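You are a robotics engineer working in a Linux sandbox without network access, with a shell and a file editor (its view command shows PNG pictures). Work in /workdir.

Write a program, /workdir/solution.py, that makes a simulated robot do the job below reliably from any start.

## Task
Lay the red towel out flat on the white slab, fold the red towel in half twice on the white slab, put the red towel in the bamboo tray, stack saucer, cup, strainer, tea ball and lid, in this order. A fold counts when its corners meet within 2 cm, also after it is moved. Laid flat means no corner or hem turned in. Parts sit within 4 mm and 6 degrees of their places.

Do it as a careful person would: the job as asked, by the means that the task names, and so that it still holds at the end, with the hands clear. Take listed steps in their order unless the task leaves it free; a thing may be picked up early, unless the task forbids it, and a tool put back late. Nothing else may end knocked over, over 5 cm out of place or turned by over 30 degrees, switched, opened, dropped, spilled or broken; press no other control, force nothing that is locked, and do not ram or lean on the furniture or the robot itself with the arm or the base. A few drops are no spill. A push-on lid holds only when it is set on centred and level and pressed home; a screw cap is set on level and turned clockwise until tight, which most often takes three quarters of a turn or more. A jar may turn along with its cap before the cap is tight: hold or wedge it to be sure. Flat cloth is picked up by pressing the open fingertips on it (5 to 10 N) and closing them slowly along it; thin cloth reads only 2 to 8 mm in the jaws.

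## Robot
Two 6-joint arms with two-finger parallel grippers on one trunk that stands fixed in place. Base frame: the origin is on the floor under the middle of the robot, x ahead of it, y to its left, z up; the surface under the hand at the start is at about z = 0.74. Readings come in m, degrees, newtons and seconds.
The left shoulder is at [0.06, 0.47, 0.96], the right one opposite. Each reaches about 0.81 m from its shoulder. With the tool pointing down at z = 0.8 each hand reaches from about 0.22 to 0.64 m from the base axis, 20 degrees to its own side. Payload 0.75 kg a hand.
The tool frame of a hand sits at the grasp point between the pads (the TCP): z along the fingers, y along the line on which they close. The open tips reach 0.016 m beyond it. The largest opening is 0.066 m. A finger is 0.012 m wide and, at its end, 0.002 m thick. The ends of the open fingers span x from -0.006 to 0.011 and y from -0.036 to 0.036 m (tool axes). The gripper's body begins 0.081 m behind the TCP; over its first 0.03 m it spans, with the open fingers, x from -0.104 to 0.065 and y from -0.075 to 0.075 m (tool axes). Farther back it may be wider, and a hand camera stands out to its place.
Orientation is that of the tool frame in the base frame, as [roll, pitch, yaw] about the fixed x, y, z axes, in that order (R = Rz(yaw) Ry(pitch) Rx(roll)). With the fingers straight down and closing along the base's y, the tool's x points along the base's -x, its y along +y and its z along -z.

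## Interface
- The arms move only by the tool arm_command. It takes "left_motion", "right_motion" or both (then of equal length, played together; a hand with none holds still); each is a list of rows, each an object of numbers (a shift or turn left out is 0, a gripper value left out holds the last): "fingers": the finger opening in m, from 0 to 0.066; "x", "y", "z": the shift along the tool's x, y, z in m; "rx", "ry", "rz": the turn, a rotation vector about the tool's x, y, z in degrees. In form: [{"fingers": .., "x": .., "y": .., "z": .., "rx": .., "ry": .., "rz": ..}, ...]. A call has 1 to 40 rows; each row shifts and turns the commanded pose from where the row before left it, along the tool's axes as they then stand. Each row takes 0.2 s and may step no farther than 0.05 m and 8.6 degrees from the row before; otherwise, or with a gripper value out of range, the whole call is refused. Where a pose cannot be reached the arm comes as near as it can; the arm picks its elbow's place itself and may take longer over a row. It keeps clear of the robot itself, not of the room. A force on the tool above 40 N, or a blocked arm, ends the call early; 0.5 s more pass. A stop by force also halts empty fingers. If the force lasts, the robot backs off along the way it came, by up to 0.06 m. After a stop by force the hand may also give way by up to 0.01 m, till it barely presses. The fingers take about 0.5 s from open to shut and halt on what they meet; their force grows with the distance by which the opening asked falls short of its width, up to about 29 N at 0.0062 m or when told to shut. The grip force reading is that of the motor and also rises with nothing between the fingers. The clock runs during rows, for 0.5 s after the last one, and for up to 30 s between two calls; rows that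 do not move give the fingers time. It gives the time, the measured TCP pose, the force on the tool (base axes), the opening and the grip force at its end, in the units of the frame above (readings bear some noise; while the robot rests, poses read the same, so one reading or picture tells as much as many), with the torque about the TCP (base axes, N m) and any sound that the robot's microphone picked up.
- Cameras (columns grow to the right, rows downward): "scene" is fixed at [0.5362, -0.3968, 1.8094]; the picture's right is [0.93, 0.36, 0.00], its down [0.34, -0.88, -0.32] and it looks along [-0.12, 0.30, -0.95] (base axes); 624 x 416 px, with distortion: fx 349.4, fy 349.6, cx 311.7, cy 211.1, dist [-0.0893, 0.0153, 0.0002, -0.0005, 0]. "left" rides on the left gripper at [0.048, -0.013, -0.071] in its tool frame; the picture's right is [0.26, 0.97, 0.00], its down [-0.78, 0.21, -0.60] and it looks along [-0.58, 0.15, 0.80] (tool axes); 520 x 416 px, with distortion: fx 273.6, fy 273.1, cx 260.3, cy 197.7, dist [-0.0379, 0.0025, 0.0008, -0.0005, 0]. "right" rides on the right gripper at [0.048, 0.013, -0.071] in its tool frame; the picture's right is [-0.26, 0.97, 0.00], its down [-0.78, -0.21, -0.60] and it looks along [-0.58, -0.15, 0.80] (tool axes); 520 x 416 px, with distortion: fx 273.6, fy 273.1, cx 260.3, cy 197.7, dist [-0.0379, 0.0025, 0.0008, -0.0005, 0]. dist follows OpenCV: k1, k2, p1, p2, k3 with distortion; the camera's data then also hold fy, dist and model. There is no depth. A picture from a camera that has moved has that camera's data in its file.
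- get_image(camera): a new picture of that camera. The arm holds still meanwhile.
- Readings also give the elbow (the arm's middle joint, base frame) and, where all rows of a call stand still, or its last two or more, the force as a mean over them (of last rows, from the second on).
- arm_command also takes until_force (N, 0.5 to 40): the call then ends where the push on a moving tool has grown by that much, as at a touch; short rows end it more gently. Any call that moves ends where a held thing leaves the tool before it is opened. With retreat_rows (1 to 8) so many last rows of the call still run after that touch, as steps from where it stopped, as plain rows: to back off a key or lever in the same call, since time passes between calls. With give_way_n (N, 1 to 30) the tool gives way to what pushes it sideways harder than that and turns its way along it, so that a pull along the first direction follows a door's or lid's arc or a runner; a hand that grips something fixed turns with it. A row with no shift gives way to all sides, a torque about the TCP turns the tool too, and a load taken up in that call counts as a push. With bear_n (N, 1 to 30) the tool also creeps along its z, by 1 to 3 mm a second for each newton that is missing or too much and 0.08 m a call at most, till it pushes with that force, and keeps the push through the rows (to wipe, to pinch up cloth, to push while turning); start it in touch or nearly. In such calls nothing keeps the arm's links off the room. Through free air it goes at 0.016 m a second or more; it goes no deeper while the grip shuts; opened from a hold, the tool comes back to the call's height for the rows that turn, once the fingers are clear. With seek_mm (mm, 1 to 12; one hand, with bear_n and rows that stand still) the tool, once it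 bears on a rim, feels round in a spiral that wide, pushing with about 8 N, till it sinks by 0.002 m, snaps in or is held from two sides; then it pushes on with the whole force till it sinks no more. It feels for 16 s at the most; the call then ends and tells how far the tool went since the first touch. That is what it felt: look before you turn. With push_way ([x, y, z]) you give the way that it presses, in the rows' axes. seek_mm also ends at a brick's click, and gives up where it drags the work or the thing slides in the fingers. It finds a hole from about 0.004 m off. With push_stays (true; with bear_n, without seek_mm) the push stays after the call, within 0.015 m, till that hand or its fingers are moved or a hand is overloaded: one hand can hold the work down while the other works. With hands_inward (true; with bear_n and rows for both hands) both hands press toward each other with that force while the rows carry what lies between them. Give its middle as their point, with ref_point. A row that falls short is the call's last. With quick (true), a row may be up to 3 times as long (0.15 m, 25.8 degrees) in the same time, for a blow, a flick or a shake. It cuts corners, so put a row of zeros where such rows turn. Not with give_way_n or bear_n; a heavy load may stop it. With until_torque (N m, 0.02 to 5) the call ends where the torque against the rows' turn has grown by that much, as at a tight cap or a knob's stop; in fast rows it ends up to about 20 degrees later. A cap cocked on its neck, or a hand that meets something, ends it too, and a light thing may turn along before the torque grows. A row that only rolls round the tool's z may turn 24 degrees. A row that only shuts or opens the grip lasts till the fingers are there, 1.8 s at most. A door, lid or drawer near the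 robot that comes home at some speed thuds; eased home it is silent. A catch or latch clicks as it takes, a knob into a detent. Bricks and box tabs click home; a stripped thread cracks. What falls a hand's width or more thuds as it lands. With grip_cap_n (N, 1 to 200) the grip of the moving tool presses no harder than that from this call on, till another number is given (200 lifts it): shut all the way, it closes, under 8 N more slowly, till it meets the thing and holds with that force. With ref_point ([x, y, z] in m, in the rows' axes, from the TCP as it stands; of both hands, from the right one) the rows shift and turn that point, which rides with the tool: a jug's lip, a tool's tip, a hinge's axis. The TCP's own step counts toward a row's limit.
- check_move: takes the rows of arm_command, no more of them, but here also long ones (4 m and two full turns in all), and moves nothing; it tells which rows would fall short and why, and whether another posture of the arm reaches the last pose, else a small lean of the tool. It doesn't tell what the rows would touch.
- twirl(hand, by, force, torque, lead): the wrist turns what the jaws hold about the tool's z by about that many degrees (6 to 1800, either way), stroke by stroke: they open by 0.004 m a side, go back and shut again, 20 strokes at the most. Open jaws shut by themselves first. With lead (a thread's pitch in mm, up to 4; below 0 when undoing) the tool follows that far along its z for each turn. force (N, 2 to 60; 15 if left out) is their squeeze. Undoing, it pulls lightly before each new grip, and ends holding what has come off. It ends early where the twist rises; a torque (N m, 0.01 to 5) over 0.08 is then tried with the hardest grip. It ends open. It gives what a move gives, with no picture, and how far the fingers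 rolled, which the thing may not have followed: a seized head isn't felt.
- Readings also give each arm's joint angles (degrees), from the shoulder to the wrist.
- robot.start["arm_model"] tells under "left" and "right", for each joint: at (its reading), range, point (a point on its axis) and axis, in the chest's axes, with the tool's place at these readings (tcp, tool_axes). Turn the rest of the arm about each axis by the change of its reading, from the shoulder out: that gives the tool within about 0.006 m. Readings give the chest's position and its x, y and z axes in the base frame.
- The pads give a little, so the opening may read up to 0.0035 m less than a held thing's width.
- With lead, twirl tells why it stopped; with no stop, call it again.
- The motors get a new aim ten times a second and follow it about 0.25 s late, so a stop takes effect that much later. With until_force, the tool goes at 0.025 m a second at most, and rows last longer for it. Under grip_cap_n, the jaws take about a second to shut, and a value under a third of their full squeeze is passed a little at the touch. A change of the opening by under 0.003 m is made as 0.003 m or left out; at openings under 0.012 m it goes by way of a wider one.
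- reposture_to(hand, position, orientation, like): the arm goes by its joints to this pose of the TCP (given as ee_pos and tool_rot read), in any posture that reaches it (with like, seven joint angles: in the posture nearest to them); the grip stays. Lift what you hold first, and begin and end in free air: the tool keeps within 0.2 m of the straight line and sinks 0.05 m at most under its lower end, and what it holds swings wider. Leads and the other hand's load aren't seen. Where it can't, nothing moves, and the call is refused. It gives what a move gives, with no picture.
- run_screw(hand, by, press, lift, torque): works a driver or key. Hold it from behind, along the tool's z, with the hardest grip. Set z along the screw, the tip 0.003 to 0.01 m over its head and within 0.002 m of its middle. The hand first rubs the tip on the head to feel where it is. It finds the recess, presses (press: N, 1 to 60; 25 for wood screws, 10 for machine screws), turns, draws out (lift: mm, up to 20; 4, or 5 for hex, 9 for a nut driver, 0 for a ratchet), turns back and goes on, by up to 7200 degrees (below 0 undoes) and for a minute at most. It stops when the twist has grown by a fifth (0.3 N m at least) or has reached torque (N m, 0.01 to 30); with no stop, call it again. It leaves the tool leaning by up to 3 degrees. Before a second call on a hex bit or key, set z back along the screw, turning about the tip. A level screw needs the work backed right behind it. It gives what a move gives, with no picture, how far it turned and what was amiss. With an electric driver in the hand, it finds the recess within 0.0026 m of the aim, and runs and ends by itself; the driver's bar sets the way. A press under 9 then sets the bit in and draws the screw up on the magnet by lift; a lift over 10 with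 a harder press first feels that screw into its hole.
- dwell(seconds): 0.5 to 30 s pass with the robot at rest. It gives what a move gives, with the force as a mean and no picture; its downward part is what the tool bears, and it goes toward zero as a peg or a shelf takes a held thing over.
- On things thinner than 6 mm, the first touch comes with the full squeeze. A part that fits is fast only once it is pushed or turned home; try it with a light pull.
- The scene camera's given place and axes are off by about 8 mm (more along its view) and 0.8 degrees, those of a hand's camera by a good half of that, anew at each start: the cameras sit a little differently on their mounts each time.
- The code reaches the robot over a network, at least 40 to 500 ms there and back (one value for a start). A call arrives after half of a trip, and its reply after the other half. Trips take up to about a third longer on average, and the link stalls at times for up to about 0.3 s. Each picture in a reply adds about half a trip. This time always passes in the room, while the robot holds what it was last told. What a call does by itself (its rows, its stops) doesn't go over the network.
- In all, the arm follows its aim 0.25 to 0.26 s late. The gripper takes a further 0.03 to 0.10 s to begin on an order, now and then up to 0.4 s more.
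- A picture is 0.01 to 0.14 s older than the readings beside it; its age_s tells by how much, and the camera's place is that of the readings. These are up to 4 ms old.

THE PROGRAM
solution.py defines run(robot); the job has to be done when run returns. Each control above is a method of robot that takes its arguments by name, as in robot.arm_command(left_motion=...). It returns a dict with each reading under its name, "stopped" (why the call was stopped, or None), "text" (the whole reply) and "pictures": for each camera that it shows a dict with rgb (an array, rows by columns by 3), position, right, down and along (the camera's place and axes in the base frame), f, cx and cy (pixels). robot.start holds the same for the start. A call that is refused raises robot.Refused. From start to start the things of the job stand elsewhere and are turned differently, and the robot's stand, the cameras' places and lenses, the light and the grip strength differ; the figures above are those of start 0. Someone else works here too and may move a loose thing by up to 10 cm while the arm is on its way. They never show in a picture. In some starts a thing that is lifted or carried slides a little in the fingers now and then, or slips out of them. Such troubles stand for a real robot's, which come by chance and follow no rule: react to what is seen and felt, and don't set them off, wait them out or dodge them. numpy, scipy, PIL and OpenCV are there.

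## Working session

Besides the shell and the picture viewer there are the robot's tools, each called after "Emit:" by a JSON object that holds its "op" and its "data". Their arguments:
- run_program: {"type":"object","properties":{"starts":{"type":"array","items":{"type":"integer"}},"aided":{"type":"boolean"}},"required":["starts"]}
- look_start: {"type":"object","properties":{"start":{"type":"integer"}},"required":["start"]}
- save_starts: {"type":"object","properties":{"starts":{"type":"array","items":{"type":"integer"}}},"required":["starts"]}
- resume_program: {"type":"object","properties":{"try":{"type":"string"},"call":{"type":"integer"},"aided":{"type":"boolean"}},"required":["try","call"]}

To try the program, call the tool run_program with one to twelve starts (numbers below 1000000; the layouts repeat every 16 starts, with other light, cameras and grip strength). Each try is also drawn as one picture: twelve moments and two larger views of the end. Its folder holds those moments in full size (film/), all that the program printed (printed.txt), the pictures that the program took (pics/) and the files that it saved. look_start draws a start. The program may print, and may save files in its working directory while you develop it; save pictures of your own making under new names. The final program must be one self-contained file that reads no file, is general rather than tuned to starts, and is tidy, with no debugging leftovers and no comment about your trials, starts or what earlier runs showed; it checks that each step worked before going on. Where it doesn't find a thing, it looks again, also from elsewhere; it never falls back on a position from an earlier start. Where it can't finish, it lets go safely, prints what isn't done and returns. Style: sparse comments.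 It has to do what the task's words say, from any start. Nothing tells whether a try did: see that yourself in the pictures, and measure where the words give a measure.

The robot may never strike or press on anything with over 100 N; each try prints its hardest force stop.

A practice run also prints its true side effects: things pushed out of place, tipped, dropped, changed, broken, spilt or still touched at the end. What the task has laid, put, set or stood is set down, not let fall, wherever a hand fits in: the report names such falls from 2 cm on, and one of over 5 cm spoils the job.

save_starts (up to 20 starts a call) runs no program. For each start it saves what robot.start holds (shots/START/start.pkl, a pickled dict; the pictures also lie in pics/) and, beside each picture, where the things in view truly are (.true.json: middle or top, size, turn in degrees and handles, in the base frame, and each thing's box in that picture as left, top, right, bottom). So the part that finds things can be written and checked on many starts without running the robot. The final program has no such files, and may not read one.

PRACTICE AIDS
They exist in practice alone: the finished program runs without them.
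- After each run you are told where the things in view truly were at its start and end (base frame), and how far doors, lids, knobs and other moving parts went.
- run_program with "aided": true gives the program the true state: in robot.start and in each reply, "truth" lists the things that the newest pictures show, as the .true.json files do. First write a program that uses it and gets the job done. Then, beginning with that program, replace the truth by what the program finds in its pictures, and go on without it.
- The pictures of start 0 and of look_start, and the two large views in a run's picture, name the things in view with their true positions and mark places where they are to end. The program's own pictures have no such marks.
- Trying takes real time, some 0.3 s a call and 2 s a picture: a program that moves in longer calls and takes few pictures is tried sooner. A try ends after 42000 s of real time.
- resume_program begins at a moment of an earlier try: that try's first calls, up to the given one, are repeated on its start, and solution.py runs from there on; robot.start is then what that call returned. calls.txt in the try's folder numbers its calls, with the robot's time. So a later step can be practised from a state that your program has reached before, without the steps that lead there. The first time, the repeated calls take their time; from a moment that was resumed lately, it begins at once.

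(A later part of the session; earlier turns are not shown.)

```bash
cd /workdir && cat src/fold.py
```

```text
# ---------------------------------------------------------------- folding

TOWARD = -95.0      # heading in which the second fold is laid and drawn into the tray
ROLL = 36.0
V = dict(spin=-50, inset=0.024, lean=34, gap=0.045, N=4.5, hang=0.178, head=-175, roll=36, shut=2, deep=0.006, last=0, pivot=-118) #D


class Ridge:
    """A line of the towel across the heading yaw, which each hand pinches up at its place to the left of the middle."""

    def __init__(self, rig, middle, yaw, places, lean=0.0):
        self.rig, self.middle, self.yaw, self.places = rig, at(middle, rig.table), yaw, places
        self.tools, self.offsets = {}, dict.fromkeys(places, 0.0)
        for h, left in places.items():
            self.tools[h] = about_z(-np.radians(yaw)) @ h.lean(self.middle + left * direction(yaw + 90), yaw - np.copysign(90, left - 0.001), lean)

    def poses(self, ahead, height, roll=0.0):
        """The jaws stand across the line, and the fingers point back by roll."""
        poses = {}
        for h, left in self.places.items():
            p = self.middle + (ahead + self.offsets[h]) * direction(self.yaw) + left * direction(self.yaw + 90) + height * UP
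            poses[h] = p, h.ease(p, about_z(np.radians(self.yaw)) @ about_y(np.radians(roll)) @ self.tools[h], 2)
        return poses

    def move(self, path, **options):
        """Along a path of (way ahead, height, roll, gap). Cloth that shifts in the jaws may stop a call."""
        for _ in range(4):
            if self.rig.go({h: [(*self.poses(*point[:3])[h], point[3]) for point in path] for h in self.places}, **options):
                break
            path = path[min(np.argmin([abs(point[3] - h.gap) for point in path]) for h in self.places):]

    def lead(self, path, step=0.014, **options):
        draw(self.rig, [self.poses(*point) for point in path], step=step, **options)

    def aim(self, squares, size):
        """Centres each hand by the stripes of a towel of that size, as its own camera shows them."""
        steps, pitch = np.arange(-1, 1, 0.02), size / squares
        for h, (p, _) in self.poses(0, 0.003).items():
            top = Top(self.rig.look(h), p, 0.07, 0.001)
            inward = np.arange(-0.015, 0.02, 0.001)[:, None] * unit(at(self.middle - p, 0))
            spots = p + pitch * steps[:, None, None] * direction(self.yaw) + inward
            seen = top.value(top.cloth & top.shaped(top.seen, cv2.MORPH_ERODE, 0.002), spots) > 0.99
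            if seen.any():
                red = top.value(top.red, spots)
                pale = np.sum((np.median(red[seen]) - red) * seen, 1) / (seen.sum(1) + 3)
                off = wrap(steps[np.argmax(ndimage.uniform_filter1d(pale + np.roll(pale, 50), 8, mode='wrap'))] + (squares + 1) / 2, 1) * pitch
                self.offsets[h] += np.clip(off, -0.014, 0.014)
                print('   aim', h.name, round(off * 1000, 1), seen.mean().round(2)) #D

    def pinch(self, squares, size, gap, floor):
        """Gathers the cloth that lies in this gap. A pleat that jams the jaws is spread out and taken again."""
        hands = list(self.places)
        self.move([(0, height, 0, OPEN) for height in (0.07, 0.025)])
        for force in (V['N'], 3.0, 5.5, 4.0):
            self.rig.settle(hands, 0.003, height=0.005)
            self.aim(squares, size)
            self.move([(0, floor + 0.01, 0, gap)], step=0.006)
            self.rig.settle(hands, 0.0015, height=0.005)
            self.move([(0, floor, 0, gap)], step=0.005, free=False)
            for h in hands: print('   down', h.name, ((h.tip - h.goal[0]) @ about_z(np.radians(self.yaw)) * 1000).round(1), 'tilt %.0f' % np.degrees(np.arccos(-h.pose[1][2, 2]))) #D
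            closing = [(0, floor, 0, w) for w in (gap, *np.linspace(gap, 0.014, 7), 0, 0)]
            self.move(closing[:-2], press=force)
            for h in hands: self.rig.look(h, 'half shut') #D
            self.move(closing[-2:], press=V['shut'])
            self.show('pinched', []) #D
            if all(holds(h) and h.gap < 0.0047 for h in hands):
                return
            self.move(closing[-3::-1], press=force)
            self.move([(0, 0.025, 0, gap), (0, 0.025, 0, OPEN)], step=0.012)
        raise Slip

    def hang(self, length, roll=0.0):
        """Lifts the ridge backward, which drags the front half clear of the table without curling it."""
        self.lead([(-back * length, up * length, back * roll) for back, up in ((0.06, 0.2), (0.27, 0.5), (0.54, 0.75), (0.77, 0.9), (0.85, 1.15))])

    def lay(self, end, yaw, length, first, last):
        """Swings the hanging cloth onto the table so that its hems trail, and draws it out to end, from the first roll to the last."""
        self.middle, self.yaw = at(end, self.rig.table), yaw
        self.lead([(-0.025 - length, length + rise, first) for rise in (0.038, 0.028)], rest=3)
        self.show('hang', []) #D
        swing = [(ahead - length, length + rise, first) for ahead, rise in ((-0.085, 0.031), (-0.12, 0.031), (0, -0.042), (0.065, -0.085))]
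        self.lead(swing, 0.15, turn=20, quick=True)
        self.show('touch', []) #D
        self.lead(np.linspace(swing[-1], [0, 0.006, last], 4)[1:])

    def steer(self, end, yaw, heights, roll):
        """Draws the ridge along the table to end, turning it to this heading on the way."""
        path = []
        for self.middle, self.yaw, height in zip(*(np.linspace(a, b, len(heights) + 1)[1:] for a, b in ((self.middle, end), (self.yaw, yaw))), heights):
            path.append(self.poses(0, height, roll))
        draw(self.rig, path, step=0.012, turn=4, free=False)

    def release(self):
        self.move([astride(out, 0.006 + rise, gap) for gap, out, rise in
                   ((0.012, 0, 0), (0.03, 0, 0), (0.03, 0.018, 0.002), (0.03, 0.036, 0.01), (0.03, 0.042, 0.06))], step=0.01, free=False)

    def show(self, tag, hands=True): #D
        layers(self.rig, tag, self.middle, self.yaw) #D
        for h in (self.places if hands is True else hands): self.rig.look(h, tag) #D


def astride(ahead, height, gap):
    """The rolled jaws with their lower fingertip there."""
    return ahead - np.cos(np.radians(ROLL)) * gap / 2, height + np.sin(np.radians(ROLL)) * gap / 2, ROLL, gap


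def folded(rig, size, yaw):
    """The towel as it lies, if it has this size all along its sides."""
    sheet = Sheet(stand_back(rig), size, yaw)
    good = np.abs(sheet.excess - 0.005).max() < 0.0075
    print('CHECK', good, (sheet.excess * 1000).round().astype(int).tolist()); t = layers(rig, 'FOLD', sheet.middle, sheet.yaw, False) #D
    if t: good = t < 26; sides(rig, sheet) #D
    if not good:
        raise Slip
    return sheet


def first_fold(rig, corners):
    """Pinches the towel up at the middles of its short edges and lays it down toward the robot."""
    middle, yaw, width = edge_between(corners[:2].mean(0), corners[2:].mean(0))
    ridge = Ridge(rig, middle, yaw + 180, {h: (0.027 - width / 2) * h.side for h in rig.hands})
    layers(rig, 'flat', ridge.middle, ridge.yaw) #D
    ridge.pinch(6, SHORT, 0.047, 0.001)
    ridge.places = {h: left - 0.006 * h.side for h, left in ridge.places.items()}
    ridge.hang(0.125)
    ridge.lay([0.355, middle[1]], 180.0, 0.125, 0, ROLL)
    ridge.release()
    return folded(rig, (LONG, SHORT / 2), 0.0)


def second_fold(rig, strip):
    centre = at([near_hem(rig) + 0.155, -0.085], rig.table)
    slide(rig, (strip.middle, strip.yaw), (centre, V['spin']), {h: (0, 0.13 * h.side) for h in rig.hands})
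    strip = Sheet(stand_back(rig), (LONG, SHORT / 2), V['spin'])
    layers(rig, 'spun', strip.middle, strip.yaw - 90, False) #D
    ridge = Ridge(rig, strip.middle, strip.yaw - 90, {h: (V['inset'] - SHORT / 4) * h.side for h in rig.hands}, V['lean'])
    ridge.pinch(9, LONG, V['gap'], 0.005)
    ridge.places = {h: left - 0.003 * h.side for h, left in ridge.places.items()}
    ridge.lead([(0, 0.035, 0)])
    ridge.show('raised') #D
    ridge.hang(V['hang'], V['roll'])
    ridge.lay([max(rig.slab[0] - 0.17, 0.32), -0.01], V['head'], V['hang'], V['roll'], V['last'])
    ridge.show('laid', []) #D
    ridge.steer(ridge.middle + 0.15 * (direction(V['pivot']) - direction(ridge.yaw)), V['pivot'], [0.007] * 4, V['last'])
    ridge.move([(gap / 2, 0.007, 0, gap) for gap in (0.012, 0.03, 0.05)] + [(0.025, 0.08, 0, 0.05)], step=0.012, free=False)
    ridge.show('freed') #D
    return folded(rig, (SHORT / 2, LONG / 2), ridge.yaw), ridge


def stow(rig, packet, ridge):
    """Takes the packet by its raised fold and draws it into the tray over the near rim."""
    centre, yaw = find_tray(rig)
    ridge = Ridge(rig, ridge.middle - V['deep'] * direction(ridge.yaw), ridge.yaw, {rig.right: 0.0})
    path = [astride(0.8 * gap, 0.004, gap) for gap in np.linspace(0.04, 0.012, 5)]
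    ridge.move([astride(0.04, height, 0.04) for height in (0.07, 0.015)])
    rig.settle([rig.right], 0.002)
    ridge.move([astride(0.04, 0.004, 0.04)], step=0.005, free=False)
    ridge.show('before') #D
    ridge.move(path, step=0.006, free=False)
    ridge.show('half shut') #D
    ridge.move([astride(0.002, 0.006, 0)] * 2, free=False)
    ridge.show('shut') #D
    ridge.steer(centre - 0.2 * direction(yaw), yaw, (0.02, 0.035, 0.05, 0.05), ROLL)
    ridge.show('entry') #D
    ridge.middle = centre
    ridge.lead([(-0.04, 0.05, ROLL), (0.02, 0.04, ROLL), (0.08, 0.014, ROLL)])
    ridge.show('down') #D
    ridge.middle = centre + 0.08 * direction(yaw) + 0.008 * UP
    ridge.release()
    return folded(rig, (SHORT / 2, LONG / 2), yaw)
```

```bash
cd /workdir && cat src/base.py src/main.py src/e54.py src/e60.py
```

```text
from functools import cached_property

import numpy as np
import cv2
from scipy import ndimage, optimize
from scipy.spatial.transform import Rotation as Rot

TIP = np.array([0.003, 0.0, 0.016])     # middle of the fingertips, tool axes
UPPER, FORE, WRIST = np.array([0.0595, 0.0, 0.3]), 0.3, 0.2
LOW = np.radians([-170, -100, 24, -170, 16, -172])
HIGH = np.radians([170, 68, 174, 170, 123, 172])
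BAND = np.radians([0.12, 0.7, 0.4, 0.25, 0.22, 0.15])      # how far friction holds a joint behind its order
STIFF = np.array([45.0, 160, 140, 12, 35, 12])              # N m a radian
BODY_BALLS = [(x, y, -0.089, 0.017) for x in (-0.014, 0.014) for y in (-0.06, -0.03, 0, 0.03, 0.06)] + \
             [(-0.085, 0, -0.115, 0.031), (-0.045, 0, -0.125, 0.02), (0, 0, -0.125, 0.032), (0, 0, -0.16, 0.032)]
FINGER_BALLS = [(0.003, 0.001, 0.011, 0.006), (0.002, 0.005, -0.004, 0.011), (0.001, 0.008, -0.027, 0.018), (0, 0.008, -0.055, 0.027)]
SHUT_FINGERS = np.array([(x, s * y, z) for s in (-1, 1) for xs, y, z in (((-2, 9), 4, 16), ((-12, 14), 17, -14), ((-28, 26), 42, -45)) for x in xs]) / 1000
OPEN = 0.066
SLAB = (0.4, 0.5)
UP = np.array([0.0, 0.0, 1.0])


class Trouble(Exception):
    pass


class Slip(Exception):
    pass


# ---------------------------------------------------------------- geometry

def unit(v):
    v = np.asarray(v, float)
    return v / max(np.linalg.norm(v), 1e-9)


def dist(a, b):
    return float(np.linalg.norm(np.asarray(a)[:2] - np.asarray(b)[:2]))


def heading(v):
    return np.degrees(np.arctan2(v[1], v[0]))


def direction(deg):
    return np.array([np.cos(np.radians(deg)), np.sin(np.radians(deg)), 0.0])


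def wrap(angle, period=360.0):
    return (angle + period / 2) % period - period / 2


def at(p, z):
    return np.array([p[0], p[1], z], float)


def about_y(a):
    c, s = np.cos(a), np.sin(a)
    return np.array([[c, 0, s], [0, 1, 0], [-s, 0, c]])


def about_z(a):
    c, s = np.cos(a), np.sin(a)
    return np.array([[c, -s, 0], [s, c, 0], [0, 0, 1]])


def turned(vector):
    return cv2.Rodrigues(np.array(vector, float))[0]


def turn_between(Ra, Rb):
    return Rot.from_matrix(Ra.T @ Rb).as_rotvec()


def tool(yaw, tilt=0.0, spin=0.0):
    """Fingers down, leaning by tilt toward the heading yaw and closing across it, then spun about their own axis."""
    return about_z(np.radians(yaw)) @ about_y(np.radians(180 - tilt)) @ about_z(np.radians(spin))


# ---------------------------------------------------------------- arms

class Hand:
    """Poses are those of the fingertips' middle; joint vectors are in radians, without the offsets the motors don't see."""

    def __init__(self, name, start):
        self.name, self.side = name, 1.0 if name == 'left' else -1.0
        self.shoulder = np.array(start['chest position'], float) + start['arm_model'][name]['point'][1]
        self.offset, self.shift = np.zeros(6), np.zeros(3)
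        self.mount = self.load = None
        self.read(start)
        self.order = self.aim = self.slack = self.q

    def links(self, q):
        upper = about_z(q[0]) @ about_y(q[1])
        fore = upper @ about_y(q[2])
        R = fore @ about_z(q[3]) @ about_y(q[4]) @ about_z(q[5])
        elbow = self.shoulder + self.shift + upper @ UPPER
        wrist = elbow + FORE * fore[:, 2]
        return elbow, wrist, wrist + WRIST * R[:, 2], R

    def forward(self, q):
        _, _, tcp, R = self.links(q)
        return tcp + R @ TIP, R

    def inverse(self, tip, R, near):
        w = tip - R @ TIP - WRIST * R[:, 2] - self.shoulder - self.shift
        upper, crook = np.linalg.norm(UPPER), np.arctan2(UPPER[0], UPPER[2])
        bend = np.arccos(np.clip((w @ w - upper ** 2 - FORE ** 2) / (2 * upper * FORE), -1, 1))
        rise = np.arctan2(np.hypot(w[0], w[1]), w[2]) - np.arctan2(FORE * np.sin(bend), upper + FORE * np.cos(bend))
        arm = [np.arctan2(w[1], w[0]), rise - crook, bend + crook]
        M = (about_z(arm[0]) @ about_y(arm[1] + arm[2])).T @ R
        a, b, c = np.arctan2(M[1, 2], M[0, 2]), np.arccos(np.clip(M[2, 2], -1, 1)), np.arctan2(M[2, 1], -M[2, 0])
        return near + wrap(np.array(arm + [a, b, c]) - near, 2 * np.pi)

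    def read(self, reply):
        n, s = self.name, -self.side
        j = reply[n + '_joint angles']
        R = Rot.from_euler('xyz', reply[n + '_tool_rot'], degrees=True).as_matrix()
        rough = np.radians([s * j[0], j[1], j[3], s * j[4], j[5], s * j[6]])
        fine = self.inverse(reply[n + '_ee_pos'] + self.shift + R @ TIP, R, rough)
        self.q = fine if np.abs(fine - rough).max() < 0.01 else rough
        self.gap, self.force = reply[n + '_finger_gap'], np.array(reply[n + '_ft_force'], float)

    def order_for(self, aim, gain=1.0):
        """The order that brings the joints to aim: friction holds each a dead band behind its order, at slack."""
        change = aim - self.slack
        moves = np.abs(change) > 0.15 * BAND
        self.slack = np.where(moves, self.slack + change, self.slack)
        self.order = np.where(moves, self.slack + np.sign(change) * BAND - (1 - gain) * change, self.order)
        self.aim = aim
        return self.order

    def row(self, a, b):
        (_, _, p, R), (_, _, p2, R2) = self.links(a), self.links(b)
        return [*map(float, R.T @ (p2 - p)), *map(float, np.degrees(turn_between(R, R2)))]

    def pushing(self, q, force):
        """The aim at which the soft joints push with this force where the fingertips are held up at q."""
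        tip = self.forward(q)[0]
        return q + np.array([(self.forward(q + 1e-4 * e)[0] - tip) @ force for e in np.eye(6)]) / 1e-4 / STIFF

    @property
    def pose(self):
        return self.forward(self.q + self.offset)

    @property
    def tip(self):
        return self.pose[0]

    @property
    def goal(self):
        return self.forward(self.aim + self.offset)

    def bearing(self, p):
        return heading(np.asarray(p)[:2] - self.shoulder[:2])

    def reaches(self, tip, R, spare=0.0):
        q = self.inverse(np.asarray(tip, float), R, np.array([0, 0, 1, 0, 1.0, 0]))
        return bool(np.all(q > LOW + np.radians(spare)) and np.all(q < HIGH - np.radians(spare)))

    def tilt_for(self, tip, yaw, wish=0.0):
        """The tilt nearest to wish with which tip is reached with ease, or None."""
        tilts = sorted(np.arange(-45.0, 80.0), key=lambda t: abs(t - wish))
        return next((t for t in tilts if self.reaches(tip, tool(yaw, t), 4)), None)

    def lean(self, tip, yaw=None, wish=0.0):
        yaw = self.bearing(tip) if yaw is None else yaw
        tilt = self.tilt_for(tip, yaw, wish)
        if tilt is None:
            raise Trouble(f'the {self.name} hand does not reach {np.round(tip, 2)}')
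        return tool(yaw, tilt)

    def ease(self, tip, R, spare=4.0):
        """R, leant toward or away from the shoulder by as little as the reach needs."""
        axis = np.cross(direction(self.bearing(tip)), UP)
        for tilt in sorted(np.radians(np.arange(-60.0, 80.0, 2)), key=abs):
            if self.reaches(tip, turned(tilt * axis) @ R, spare):
                return turned(tilt * axis) @ R
        raise Trouble(f'the {self.name} hand does not reach {np.round(tip, 2)}')

    def balls(self, tip, R, gap=OPEN):
        """Centres and radii of balls that fill the hand and the forearm."""
        fingers = [(x, s * (gap / 2 + y), z, r) for s in (-1, 1) for x, y, z, r in FINGER_BALLS]
        own = np.array(BODY_BALLS + fingers + [(0.05, -0.013 * self.side, -0.073, 0.017)])
        elbow, wrist, tcp, _ = self.links(self.inverse(np.asarray(tip, float), R, np.array([0, 0, 1, 0, 1.0, 0])))
        return np.r_[tcp + own[:, :3] @ R.T, np.linspace(wrist, elbow, 7)], np.r_[own[:, 3], [0.035] * 7]


def space(a, b):
    """Least distance between two sets of balls."""
    return float((np.linalg.norm(a[0][:, None] - b[0], axis=2) - a[1][:, None] - b[1]).min())


class Rig:
    def __init__(self, robot):
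        self.robot = robot
        self.left, self.right = Hand('left', robot.start), Hand('right', robot.start)
        self.hands = (self.left, self.right)
        self.last = robot.start
        self.table = 0.74
        self.scene = self.slab = self.slab_yaw = self.border = None
        self.white = {}

    def spacing(self, steps):
        states = {h: steps.get(h, (h.q, None)) for h in self.hands}
        return space(*(h.balls(*h.forward(q + h.offset), opening or h.gap) for h, (q, opening) in states.items()))

    def send(self, tracks, free=True, gain=1.0, **options):
        """tracks: hand -> [(joints, opening)], one a row. True if all rows were played."""
        rows, longest = {h: [] for h in tracks}, np.array([0.045, 7.8]) * (3.2 if options.get('quick') else 1)
        if min(self.spacing(dict(zip(tracks, steps))) for steps in zip(*tracks.values())) < min(self.spacing({}) - 0.004, 0):
            raise Trouble('the hands would meet')
        for steps in zip(*tracks.values()):
            before = {h: h.order for h in tracks}
            moves = {h: h.order_for(aim, gain) - before[h] for h, (aim, _) in zip(tracks, steps)}
            for n in range(1, 200):
                parts = [[h.row(before[h] + moves[h] * k / n, before[h] + moves[h] * (k + 1) / n) for k in range(n)] for h in tracks]
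                if np.all(np.linalg.norm(np.reshape(parts, (-1, 2, 3)), axis=2) < longest):
                    break
            for h, own, (_, opening) in zip(tracks, parts, steps):
                grip = {} if opening is None else {'fingers': float(np.clip(opening, 0, OPEN))}
                rows[h] += [dict(zip(('x', 'y', 'z', 'rx', 'ry', 'rz'), row), **grip) for row in own]
        played = True
        for k in range(0, len(rows[h]), 40):
            if played:
                self.last = self.robot.arm_command(**{h.name + '_motion': r[k:k + 40] for h, r in rows.items()}, **options)
                played = not (self.last['stopped'] or 'short by' in self.last['text'])
        for h in self.hands:
            h.read(self.last)
        for h in tracks:
            if not played:
                h.order = h.aim = h.slack = h.q
            elif free:
                h.order, h.slack = h.order + h.q - h.slack, h.q
        return played

    def go(self, goals, step=0.03, turn=6.0, rest=0, press=0.0, **options):
        """goals: hand -> (tip, rotation, opening) or a list of such; None keeps a value. The hands move together."""
        goals = {h: g if isinstance(g, list) else [g] for h, g in goals.items()}
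        tracks = {h: [] for h in goals}
        now = {h: h.goal for h in goals}
        for k in range(len(next(iter(goals.values())))):
            legs, n = {}, 1
            for h, g in goals.items():
                tip, R, opening = (tuple(g[k]) + (None, None))[:3]
                tip, R = now[h][0] if tip is None else np.asarray(tip, float), now[h][1] if R is None else R
                legs[h] = (*now[h], tip, turn_between(now[h][1], R), opening)
                n = max(n, np.linalg.norm(tip - now[h][0]) / step, np.degrees(np.linalg.norm(legs[h][3])) / turn)
                now[h] = (tip, R)
            n = int(np.ceil(n - 1e-6))
            for h, (a, Ra, b, w, opening) in legs.items():
                for i in range(1, n + 1):
                    near, tip = (tracks[h][-1][0] if tracks[h] else h.aim) + h.offset, a + (b - a) * i / n
                    q = h.inverse(tip, h.ease(tip, Ra @ turned(w * i / n), 0), near)
                    tracks[h].append((q - h.offset, opening))
        if press:
            tracks, options['free'] = {h: [(h.pushing(q, -press * UP), opening) for q, opening in t] for h, t in tracks.items()}, False
        return self.send({h: t + [t[-1]] * rest for h, t in tracks.items()}, **options)

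    def settle(self, hands, within=0.0015, tries=3, height=None):
        """Repeats the last aim till the fingertips are there, within that much aside and that height."""
        for _ in range(tries):
            off = [h for h in hands if dist(h.tip, h.goal[0]) > within or abs(h.tip[2] - h.goal[0][2]) > (height or within)]
            if off:
                self.send({h: [(h.aim, None)] * 2 for h in off}, gain=0.5)

    def fingers(self, hands, opening, **options):
        """Moves only the fingers, and waits till they stand."""
        for _ in range(6):
            before = [h.gap for h in hands]
            self.last = self.robot.arm_command(**{h.name + '_motion': [{'fingers': float(opening)}] for h in hands}, **options)
            for h in self.hands:
                h.read(self.last)
            if all(abs(h.gap - gap) < 0.0004 or abs(h.gap - opening) < 0.001 for h, gap in zip(hands, before)):
                break

    def picture(self, camera):
        return self.robot.get_image(camera=camera)['pictures'][camera]

    def look(self, hand=None):
        return self.place(View(self.picture(hand.name if hand else 'scene'), hand))

    def place(self, view):
        hand = view.hand
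        if self.scene is None:
            return view
        view.white = self.white[hand]
        view.clear = np.ones(view.rgb.shape[:2], np.uint8)
        if hand:
            _, _, tcp, R = hand.links(hand.q + hand.offset)
            view.p, view.R = tcp + R @ hand.mount[0], R @ hand.mount[1]
            if hand.gap > 0.02:
                view.clear[hand.fingers] = 0
            else:
                cv2.fillConvexPoly(view.clear, cv2.convexHull(view.pixels(tcp + SHUT_FINGERS @ R.T).astype(np.int32)), 0)
        else:
            view.p, view.R = self.scene
        return view


# ---------------------------------------------------------------- the job

def put_towel_away(rig):
    """Lays the towel flat, folds and stows it, and starts over whenever a step has not come out well."""
    was_flat = False
    for _ in range(12):
        if rig.last['clock'] > LIMIT: break #D
        try:
            folded_before, was_flat = was_flat, False
            slide_tray(rig, aside(rig), 0.025)
            corners = flatten(rig, folded_before)
            t = truth(rig, reply=rig.seen); print('FLAT', t and t['lies_open'], t and t['top_z'], rig.last['clock']) #D
            was_flat = True
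            return stow(rig, *second_fold(rig, first_fold(rig, corners)))
        except (Slip, Trouble):
            failed(rig) #D
            put_down(rig)
    raise Trouble('the towel did not come out neatly folded')

LIMIT = 330
def job(rig):
    survey(rig); park(rig)
    home = slide_tray(rig, aside(rig), 0.02)
    put_towel_away(rig)
    slide_tray(rig, home, 0.012); stand_back(rig)
    layers(rig, 'RESULT', home[0], home[1], False)

def job(rig):
    resume(rig, '136')
    V.update(variant())
    try:
        r = second_fold(rig, Sheet(stand_back(rig), (LONG, SHORT / 2)))
        if V.get('all'): stow(rig, *r)
    except Slip:
        failed(rig)
```

```bash
cd /workdir && cat src/cloth.py src/towel.py src/tray.py
```

```text
# ---------------------------------------------------------------- seeing the towel

LONG, SHORT = 0.39, 0.27


def redness(rgb):
    r, g, b = np.moveaxis(rgb, -1, 0)
    return (r - g - 1.35 * np.maximum(g - b, 0)) / (r + 0.08)


class Top:
    """What a view shows of a level square, as seen from above: rows run along x, columns along y."""

    def __init__(self, view, centre, half, step):
        self.view, self.step, self.origin = view, step, np.asarray(centre, float) - [half, half, 0]
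        n = int(2 * half / step)
        pixels = view.pixels(self.places(np.stack(np.meshgrid(np.arange(n), np.arange(n)), -1))).astype(np.float32)
        self.rgb = cv2.remap(view.rgb, pixels, None, cv2.INTER_LINEAR).astype(np.float32) / view.white
        self.seen = cv2.remap(view.clear, pixels, None, cv2.INTER_NEAREST) > 0

    @cached_property
    def open(self):
        return self.shaped(self.seen, cv2.MORPH_ERODE, 0.008)

    @cached_property
    def red(self):
        return redness(self.rgb)

    @cached_property
    def cloth(self):
        pink = self.shaped((self.red > 0.075) & (self.rgb[..., 0] - self.rgb[..., 1] > 0.03) & self.seen, cv2.MORPH_OPEN, 0.002)
        red = self.shaped(pink & (self.red > 0.3), cv2.MORPH_OPEN, 0.004)
        return ndimage.binary_fill_holes(ndimage.binary_propagation(red, mask=self.shaped(pink, cv2.MORPH_CLOSE, 0.012)))

    @cached_property
    def points(self):
        return self.places(np.argwhere(self.cloth)[:, ::-1])

    @cached_property
    def rim(self):
        """Points of the cloth's outline where it is in plain view, and the ways into the cloth from them."""
        pieces = [np.zeros((2, 0, 3))]
        for line in self.outlines():
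            inward = np.cross(UP, np.roll(line, -5, 0) - np.roll(line, 5, 0)) / 0.01
            pieces.append(np.array([line, inward])[:, self.value(self.open, line) > 0.99])
        return np.concatenate(pieces, 1)

    def shaped(self, mask, how, width):
        n = int(width / self.step) | 1
        disc = cv2.getStructuringElement(cv2.MORPH_ELLIPSE, (n, n))
        return cv2.morphologyEx(mask.astype(np.uint8), how, disc, borderType=cv2.BORDER_CONSTANT, borderValue=0) > 0

    def places(self, pixels):
        pixels = np.asarray(pixels, float)
        return self.origin + self.step * np.stack([pixels[..., 1], pixels[..., 0], 0 * pixels[..., 0]], -1)

    def pixels(self, places):
        return (np.asarray(places, float) - self.origin)[..., 1::-1] / self.step

    def value(self, image, places):
        return sample(image.astype(np.float32), self.pixels(places))

    def outlines(self):
        """Of each piece of cloth, counter-clockwise, a point a millimetre."""
        for line in cv2.findContours(self.cloth.astype(np.uint8), cv2.RETR_EXTERNAL, cv2.CHAIN_APPROX_NONE)[0]:
            if cv2.contourArea(line) * self.step ** 2 > 5e-4:
                line = self.places(ndimage.gaussian_filter1d(line[:, 0].astype(float), 0.8, axis=0, mode='wrap'))
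                line = np.r_[line, line[:1]]
                way = np.r_[0, np.cumsum(np.linalg.norm(np.diff(line, axis=0), axis=1))]
                yield np.array([np.interp(np.arange(0, way[-1], 0.001), way, k) for k in line.T]).T

    def grain(self, places):
        """Heading of the stripes there, up to a quarter turn, and how clear it is."""
        smooth = cv2.GaussianBlur(self.red, (0, 0), 0.0008 / self.step)
        slope = self.value(cv2.Sobel(smooth, -1, 0, 1), places) + 1j * self.value(cv2.Sobel(smooth, -1, 1, 0), places)
        total = np.sum(slope ** 4 / (np.abs(slope) ** 2 + 1e-9))
        return np.degrees(np.angle(total)) / 4, abs(total) / (np.sum(np.abs(slope) ** 2) + 1e-9)


def angles_of(line, span):
    """The inner angle at each point of an outline, between the points that many before and after it."""
    ahead, behind = np.roll(line, -span, 0) - line, np.roll(line, span, 0) - line
    return np.degrees(np.arctan2(np.cross(ahead, behind)[:, 2], np.sum(ahead * behind, 1))) % 360


def straight(points):
    """Middle and direction of the line through the points, and how far they stray from it."""
    middle = points.mean(0)
    way = np.linalg.svd(points - middle)[2][0]
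    way *= np.sign(way @ (points[-1] - points[0]))
    return middle, way, float(np.sqrt(np.mean(np.cross(points - middle, way)[:, 2] ** 2)))


class Corner:
    """Where two straight edges of the outline meet. flaw is under 1 for a corner of the towel; ear is how much of its tip is missing."""

    def __init__(self, top, line, k):
        legs = [line[(k + s * np.arange(16, 46)) % len(line)] for s in (1, -1)]
        legs = [leg[top.value(top.open, leg) > 0.99] for leg in legs]
        self.flaw, self.point = np.inf, line[k]
        if min(map(len, legs)) < 12:
            return
        (p, a, bent_a), (q, b, bent_b) = map(straight, legs)
        self.point = p + a * np.cross(q - p, b)[2] / (np.cross(a, b)[2] + 1e-9)
        self.edges, self.inward = (a, b), unit(a + b)
        self.ear = float(np.linalg.norm(line - self.point, axis=1).min())
        steps = np.arange(0.008, 0.05, 0.001)
        inside = self.point + steps[:, None, None] * a + steps[:, None] * b
        grain, clear = top.grain(inside[top.value(top.cloth & top.open, inside) > 0.99])
        self.flaws = np.array([abs(np.degrees(np.arccos(np.clip(a @ b, -1, 1))) - 90) / 20, max(bent_a, bent_b) / 0.002, self.ear / 0.022,
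                               abs(wrap(grain - heading(self.inward) - 45, 90)) / 14, (1 - clear) / 0.7])
        self.flaw = float(self.flaws.max() + 0.1 * self.flaws.sum()) / 1.3


def find_corners(top):
    found = []
    for line in top.outlines():
        angle = angles_of(line, 28)
        peaks = (angle < 135) & (angle == ndimage.minimum_filter1d(angle, 35, mode='wrap')) & (top.value(top.open, line) > 0.99)
        found += [Corner(top, line, k) for k in np.nonzero(peaks)[0]]
    return sorted((c for c in found if c.flaw < 3), key=lambda c: c.flaw)


def box_of(top):
    """Corners of the least rectangle round the cloth, counter-clockwise."""
    box = np.array([at(p, top.origin[2]) for p in cv2.boxPoints(cv2.minAreaRect(top.points[:, :2].astype(np.float32)))])
    return box if np.cross(box[1] - box[0], box[2] - box[1])[2] > 0 else box[::-1]


class Sheet:
    """The cloth as a four-cornered shape of this size (across, along the heading about yaw).

    Corners run counter-clockwise from the far left one, and each side follows its corner.
    lack is what each side falls short of its length, waist the same between the sides (along, across); depth runs through the middle."""

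    def __init__(self, top, size=(LONG, SHORT), yaw=0.0):
        line, box = max(top.outlines(), key=len), box_of(top)
        self.share = len(top.points) * top.step ** 2 / np.prod(size)
        self.yaw = yaw + wrap(heading(box[1] - box[0]) - yaw, 90)
        ends = [int(np.argmax(line @ direction(self.yaw + turn))) for turn in (45, 135, 225, 315)]
        sides = [np.roll(line, -a, 0)[:(b - a) % len(line) + 1] - line[a] for a, b in zip(ends, np.roll(ends, -1))]
        self.corners, self.angles = line[ends], ndimage.minimum_filter1d(angles_of(line, 20), 9, mode='wrap')[ends]
        self.lack = np.tile(size[::-1], 2) - [np.linalg.norm(side[-1]) for side in sides]
        self.dents = np.array([np.abs(np.cross(side, unit(side[-1]))[:, 2]).max() for side in sides])
        self.lines = [straight(start + side[len(side) // 6:len(side) - len(side) // 6])[:2] for start, side in zip(self.corners, sides)]
        self.waist = [size[1 - k] - abs((self.lines[1 - k][0] - self.lines[3 - k][0]) @ direction(self.yaw + 90 * k)) for k in (0, 1)]
        far = line - self.lines[3][0]
        self.depth = np.cross(self.lines[3][1], far)[np.abs(far @ self.lines[3][1]) < 0.03, 2].max(initial=0)
        k = int(size[0] > size[1])
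        self.yaw = yaw + wrap(heading(self.lines[k][1] - self.lines[k + 2][1]) - yaw, 90)
        self.middle = at(sum((self.lines[1 - k][0] + self.lines[3 - k][0]) @ way / 2 * way for k in (0, 1) for way in [direction(self.yaw + 90 * k)]), line[0, 2])
        along, across = (line @ about_z(np.radians(self.yaw))).T[:2]
        self.excess = np.array([[np.ptp(a[np.abs(b - spot) < 0.008]) - length for spot in np.linspace(b.max() - 0.022, b.min() + 0.022, 4)]
                                for a, b, length in ((along, across, size[1]), (across, along, size[0]))])
        print('   sheet %.3f yaw %.0f' % (self.share, self.yaw), self.angles.round(), (self.lack * 1000).round(), (self.dents * 1000).round(), (np.array(self.waist) * 1000).round(), round(self.depth * 1000)) #D


def edge_between(left, right):
    """Middle, heading into the cloth and width."""
    return (left + right) / 2, heading(left - right) - 90, dist(left, right)


# ---------------------------------------------------------------- handling the towel

BITE = 0.022        # how far inside a corner the fingers close


def holds(h):
    return 0.0007 < h.gap < 0.016


def other(rig, h):
    return rig.right if h is rig.left else rig.left


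def nearer_hand(rig, p):
    return min(rig.hands, key=lambda h: dist(h.shoulder, p))


def nearest_x(rig):
    return max(rig.slab[0] - 0.2, 0.245)


def has_room(rig, points):
    """Whether a hand there keeps clear of the robot's stand and the tea things."""
    return (points[..., 0] > nearest_x(rig) - 0.015) & (points[..., 1] < rig.border - 0.03)


def carry(h, p, tilt=0.0, yaw=None):
    p = np.array(p, float)
    return p, h.lean(p, yaw, tilt)


def draw(rig, path, **options):
    """Moves hands that hold the towel through these poses. Raises Slip if one loses it."""
    for _ in range(3):
        played = rig.go({h: [poses[h] for poses in path] for h in path[0]}, **options)
        if not all(holds(h) for h in path[0]):
            print('   SLIP', [(h.gap, h.tip) for h in path[0]]) #D
            raise Slip
        if played:
            break
        path = path[int(np.argmin([sum(np.linalg.norm(h.tip - poses[h][0]) for h in poses) for poses in path])):]


def overview(rig):
    top = Top(rig.look(), rig.slab + [0, -0.1, 0.001], 0.56, 0.002)
    if not top.cloth.any():
        raise Trouble('the towel was not found')
    return top


def stand_back(rig):
    """An overview with the hands out of the way. Notes how far the tea things reach onto the slab."""
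    park(rig)
    top = overview(rig)
    dark = (top.rgb[..., 0] < 0.6) & top.seen & ~top.shaped(top.cloth, cv2.MORPH_DILATE, 0.012)
    slab = cv2.fillConvexPoly(np.zeros(dark.shape, np.uint8), top.pixels(rectangle(rig.slab, rig.slab_yaw, SLAB, 0)).astype(np.int32), 1)
    patches, count = ndimage.label(top.shaped(dark & (slab > 0), cv2.MORPH_OPEN, 0.014))
    spans = [top.places(np.argwhere(patches == k + 1)[:, ::-1])[:, 1] - rig.slab[1] for k in range(count)]
    rig.border = rig.slab[1] + max(min([0.24] + [y.min() for y in spans if y.max() > 0.235]), 0.12)
    return top


def facing(h, p, distance=0.12):
    """A pose from which the open fingers point at p."""
    tools = [tool(h.bearing(p), tilt) for tilt in sorted(range(-40, 60, 2), key=abs)]
    R = next((R for R in tools if h.reaches(p - distance * R[:, 2], R, 4)), None)
    if R is None:
        raise Slip
    return p - distance * R[:, 2], R, OPEN


def hover(rig, spots):
    """A close view of each hand's spot."""
    rig.go({h: facing(h, at(p, rig.table)) for h, p in spots.items()})
    return {h: Top(rig.look(h), at(p, rig.table + 0.001), 0.15, 0.001) for h, p in spots.items()}


def pinch(rig, poses, force=1.0):
    """Gathers the cloth with the fingertips on the table, and eases off to shut them."""
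    rig.go({h: [(p + 0.05 * UP, R, OPEN), (p + 0.012 * UP, R)] for h, (p, R) in poses.items()})
    rig.settle(poses, 0.002)
    rig.go({h: (p - 0.002 * UP, R) for h, (p, R) in poses.items()}, step=0.005, free=False)
    down = {h: h.aim for h in poses}
    e1 = {h: h.tip - poses[h][0] for h in poses} #D
    for _ in range(3):
        rows = int(max(h.gap for h in poses) / 0.009) + 1
        if rig.send({h: [(h.pushing(down[h], -force * UP), w) for w in [None, *np.linspace(h.gap, 0.014, rows + 1)[1:]]] for h in poses}, free=False):
            break
    for _ in range(3):
        if rig.send({h: [(down[h], 0)] * 2 for h in poses}, free=False):
            break
    for h in poses: print('  pinch', h.name, poses[h][0][:2], 'tilt %.0f' % np.degrees(np.arccos(-poses[h][1][2, 2])), 'down', (e1[h] * 1000).round(1), 'shut', ((h.tip - poses[h][0]) * 1000).round(1), 'gap', h.gap, 't', rig.last['clock']) #D
    return all(holds(h) for h in poses)


def let_go(rig, hands):
    rig.go({h: [(None, None, max(h.gap, 0.012)), (None, None, max(h.gap, 0.024)), (h.tip + 0.05 * UP,),
                (*carry(h, at(h.tip, max(h.tip[2] + 0.05, rig.table + 0.12))), OPEN)] for h in hands}, step=0.02)


def put_down(rig):
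    """Draws what the hands hold down onto the table and lets go."""
    holding = [h for h in rig.hands if holds(h)]
    for hands in [h for h in rig.hands if h not in holding], holding:
        if hands and hands is holding and hands[0].tip[2] > rig.table + 0.04:
            middle = np.mean([h.tip for h in hands], 0)
            end = at([0.3 if middle[0] > 0.42 else 0.5, 0.06 * sum(h.side for h in hands) - 0.02], rig.table + 0.03)
            rig.go({h: (h.tip + end - middle,) for h in hands}, step=0.02, free=False)
        if hands:
            rig.fingers(hands, 0.03)
            rig.go({h: (at(h.tip, max(h.tip[2], rig.table + 0.14)),) for h in hands})
            park(rig, hands)


def slide(rig, start, goal, spots):
    """Moves the towel from start to goal (centre, heading) under fingertips pressed on each hand's spot (ahead, left)."""
    def poses(share, height):
        centre, yaw = (a + share * (b - a) for a, b in zip(start, goal))
        places = {h: at(centre + ahead * direction(yaw) + left * direction(yaw + 90), rig.table + height) for h, (ahead, left) in spots.items()}
        return {h: (p, h.ease(p, tool(yaw - (start[1] + goal[1]) / 2 - 45 * h.side), 1), 0.03) for h, p in places.items()}

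    for height in (0.08, 0.015):
        rig.go(poses(0, height))
    rig.go(poses(0, -0.004), step=0.006, free=False)
    rig.go({h: [poses(share, -0.004)[h] for share in (0.33, 0.67, 1)] for h in spots}, step=0.01, free=False)
    rig.go(poses(1, 0.06), step=0.015)


def pull(rig, sheet, shift):
    """Draws the spread towel along the table by its leading side. Gives it as it lies then."""
    centre, spot = sheet.corners.mean(0), unit(at(shift, 0)) * [0.07, 0.15, 0]
    slide(rig, (centre, 0.0), (centre + shift + 0.008 * unit(shift), 0.0), {nearer_hand(rig, centre + spot + shift): spot[:2]})
    return Sheet(stand_back(rig))


# ---------------------------------------------------------------- the tray

TRAY, WALL = (0.26, 0.2), 0.007


def find_box(top, mask, size):
    """Centre and heading of the rectangle of this size that mask fills best, and how well (1 at most)."""
    n = len(mask)
    inner = tuple(int(round(s / top.step)) | 1 for s in size[::-1])
    outer = tuple(s + 2 * int(0.012 / top.step) for s in inner)
    best = (-1.0, None, 0.0)
    for steps in (np.arange(-88.0, 90, 4), np.arange(-3, 3.1, 0.5)):
        for yaw in best[2] + steps:
            M = cv2.getRotationMatrix2D((n / 2, n / 2), -yaw, 1)
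            level = cv2.warpAffine(mask.astype(np.float32), M, (n, n))
            a, b = (cv2.boxFilter(level, -1, k, normalize=False, borderType=cv2.BORDER_CONSTANT) for k in (inner, outer))
            score = a / np.prod(inner) - 0.5 * (b - a) / (np.prod(outer) - np.prod(inner))
            if score.max() > best[0]:
                spot = np.argwhere(score > score.max() - 0.005).mean(0)
                best = (score.max(), top.places(cv2.invertAffineTransform(M) @ [spot[1], spot[0], 1]), yaw)
    return best[1], wrap(best[2] + 30, 180) - 30, best[0]


def tray_in(view, around):
    top = Top(view, around + 0.018 * UP, 0.4, 0.003)
    wood = top.seen & bamboo(cv2.GaussianBlur(top.rgb, (0, 0), 1))
    filled = ndimage.binary_fill_holes(top.shaped(wood | top.cloth, cv2.MORPH_CLOSE, 0.012))
    filled &= ndimage.distance_transform_edt(~top.shaped(wood, cv2.MORPH_OPEN, 0.009)) * top.step < 0.09
    centre, yaw, fit = find_box(top, np.where(top.seen, filled * (1 - 0.3 * top.cloth), 0.4), TRAY)
    print('   tray', centre, yaw, round(fit, 2)) #D
    return (at(centre, around[2]), yaw) if fit > 0.55 else None


def find_tray(rig):
    """Centre of the tray and heading of its long side."""
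    h, beside = rig.right, rig.slab - [0, 0.38, 0]
    rough = tray_in(rig.look(), beside)
    spots = [rough[0] if rough else beside, beside + [0.1, -0.12, 0], beside + [0, 0.15, 0]]
    for _ in range(6):
        spot = spots.pop(0)
        rig.go({h: (*carry(h, spot + [-0.08, 0, 0.33], 0, 0), OPEN)}, rest=1)
        found = tray_in(rig.look(h), spot)
        if found and dist(found[0], spot) < 0.04:
            return found
        spots = [found[0]] + spots if found else spots + [spot]
    raise Trouble('the tray was not found')


def slide_tray(rig, goal, within):
    """Draws the tray by the middle of its right rim to goal (centre, heading). Gives where it took it from."""
    h, first = rig.right, None
    for _ in range(5):
        now = find_tray(rig)
        if dist(now[0], goal[0]) < within and abs(now[1] - goal[1]) < 6:
            return first or now
        stages = [[a + share * (b - a) for a, b in zip(now, goal)] for share in np.linspace(0, 1, 5)]
        (p, R), *path = [(c - (TRAY[1] - WALL) / 2 * direction(yaw + 90) + 0.011 * UP, tool(yaw)) for c, yaw in stages]
        rig.go({h: [(p + 0.1 * UP, R, 0.036), (p + 0.03 * UP,)]})
        rig.settle([h], 0.003)
        rig.go({h: (p,)}, step=0.012, free=False)
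        rig.fingers([h], 0)
        if 0.003 < h.gap < 0.012:
            first = first or now
            rig.go({h: [(p + 0.002 * UP, R) for p, R in path]}, step=0.02, turn=4, free=False)
        rig.fingers([h], 0.024)
        rig.go({h: (h.goal[0] + 0.1 * UP,)})
    raise Trouble('the tray could not be moved')


def aside(rig):
    """The tray's place while the towel is worked on."""
    return np.array([max(rig.slab[0] - 0.1, 0.36), min(-0.52, rig.slab[1] - 0.48), rig.table]), TOWARD
```

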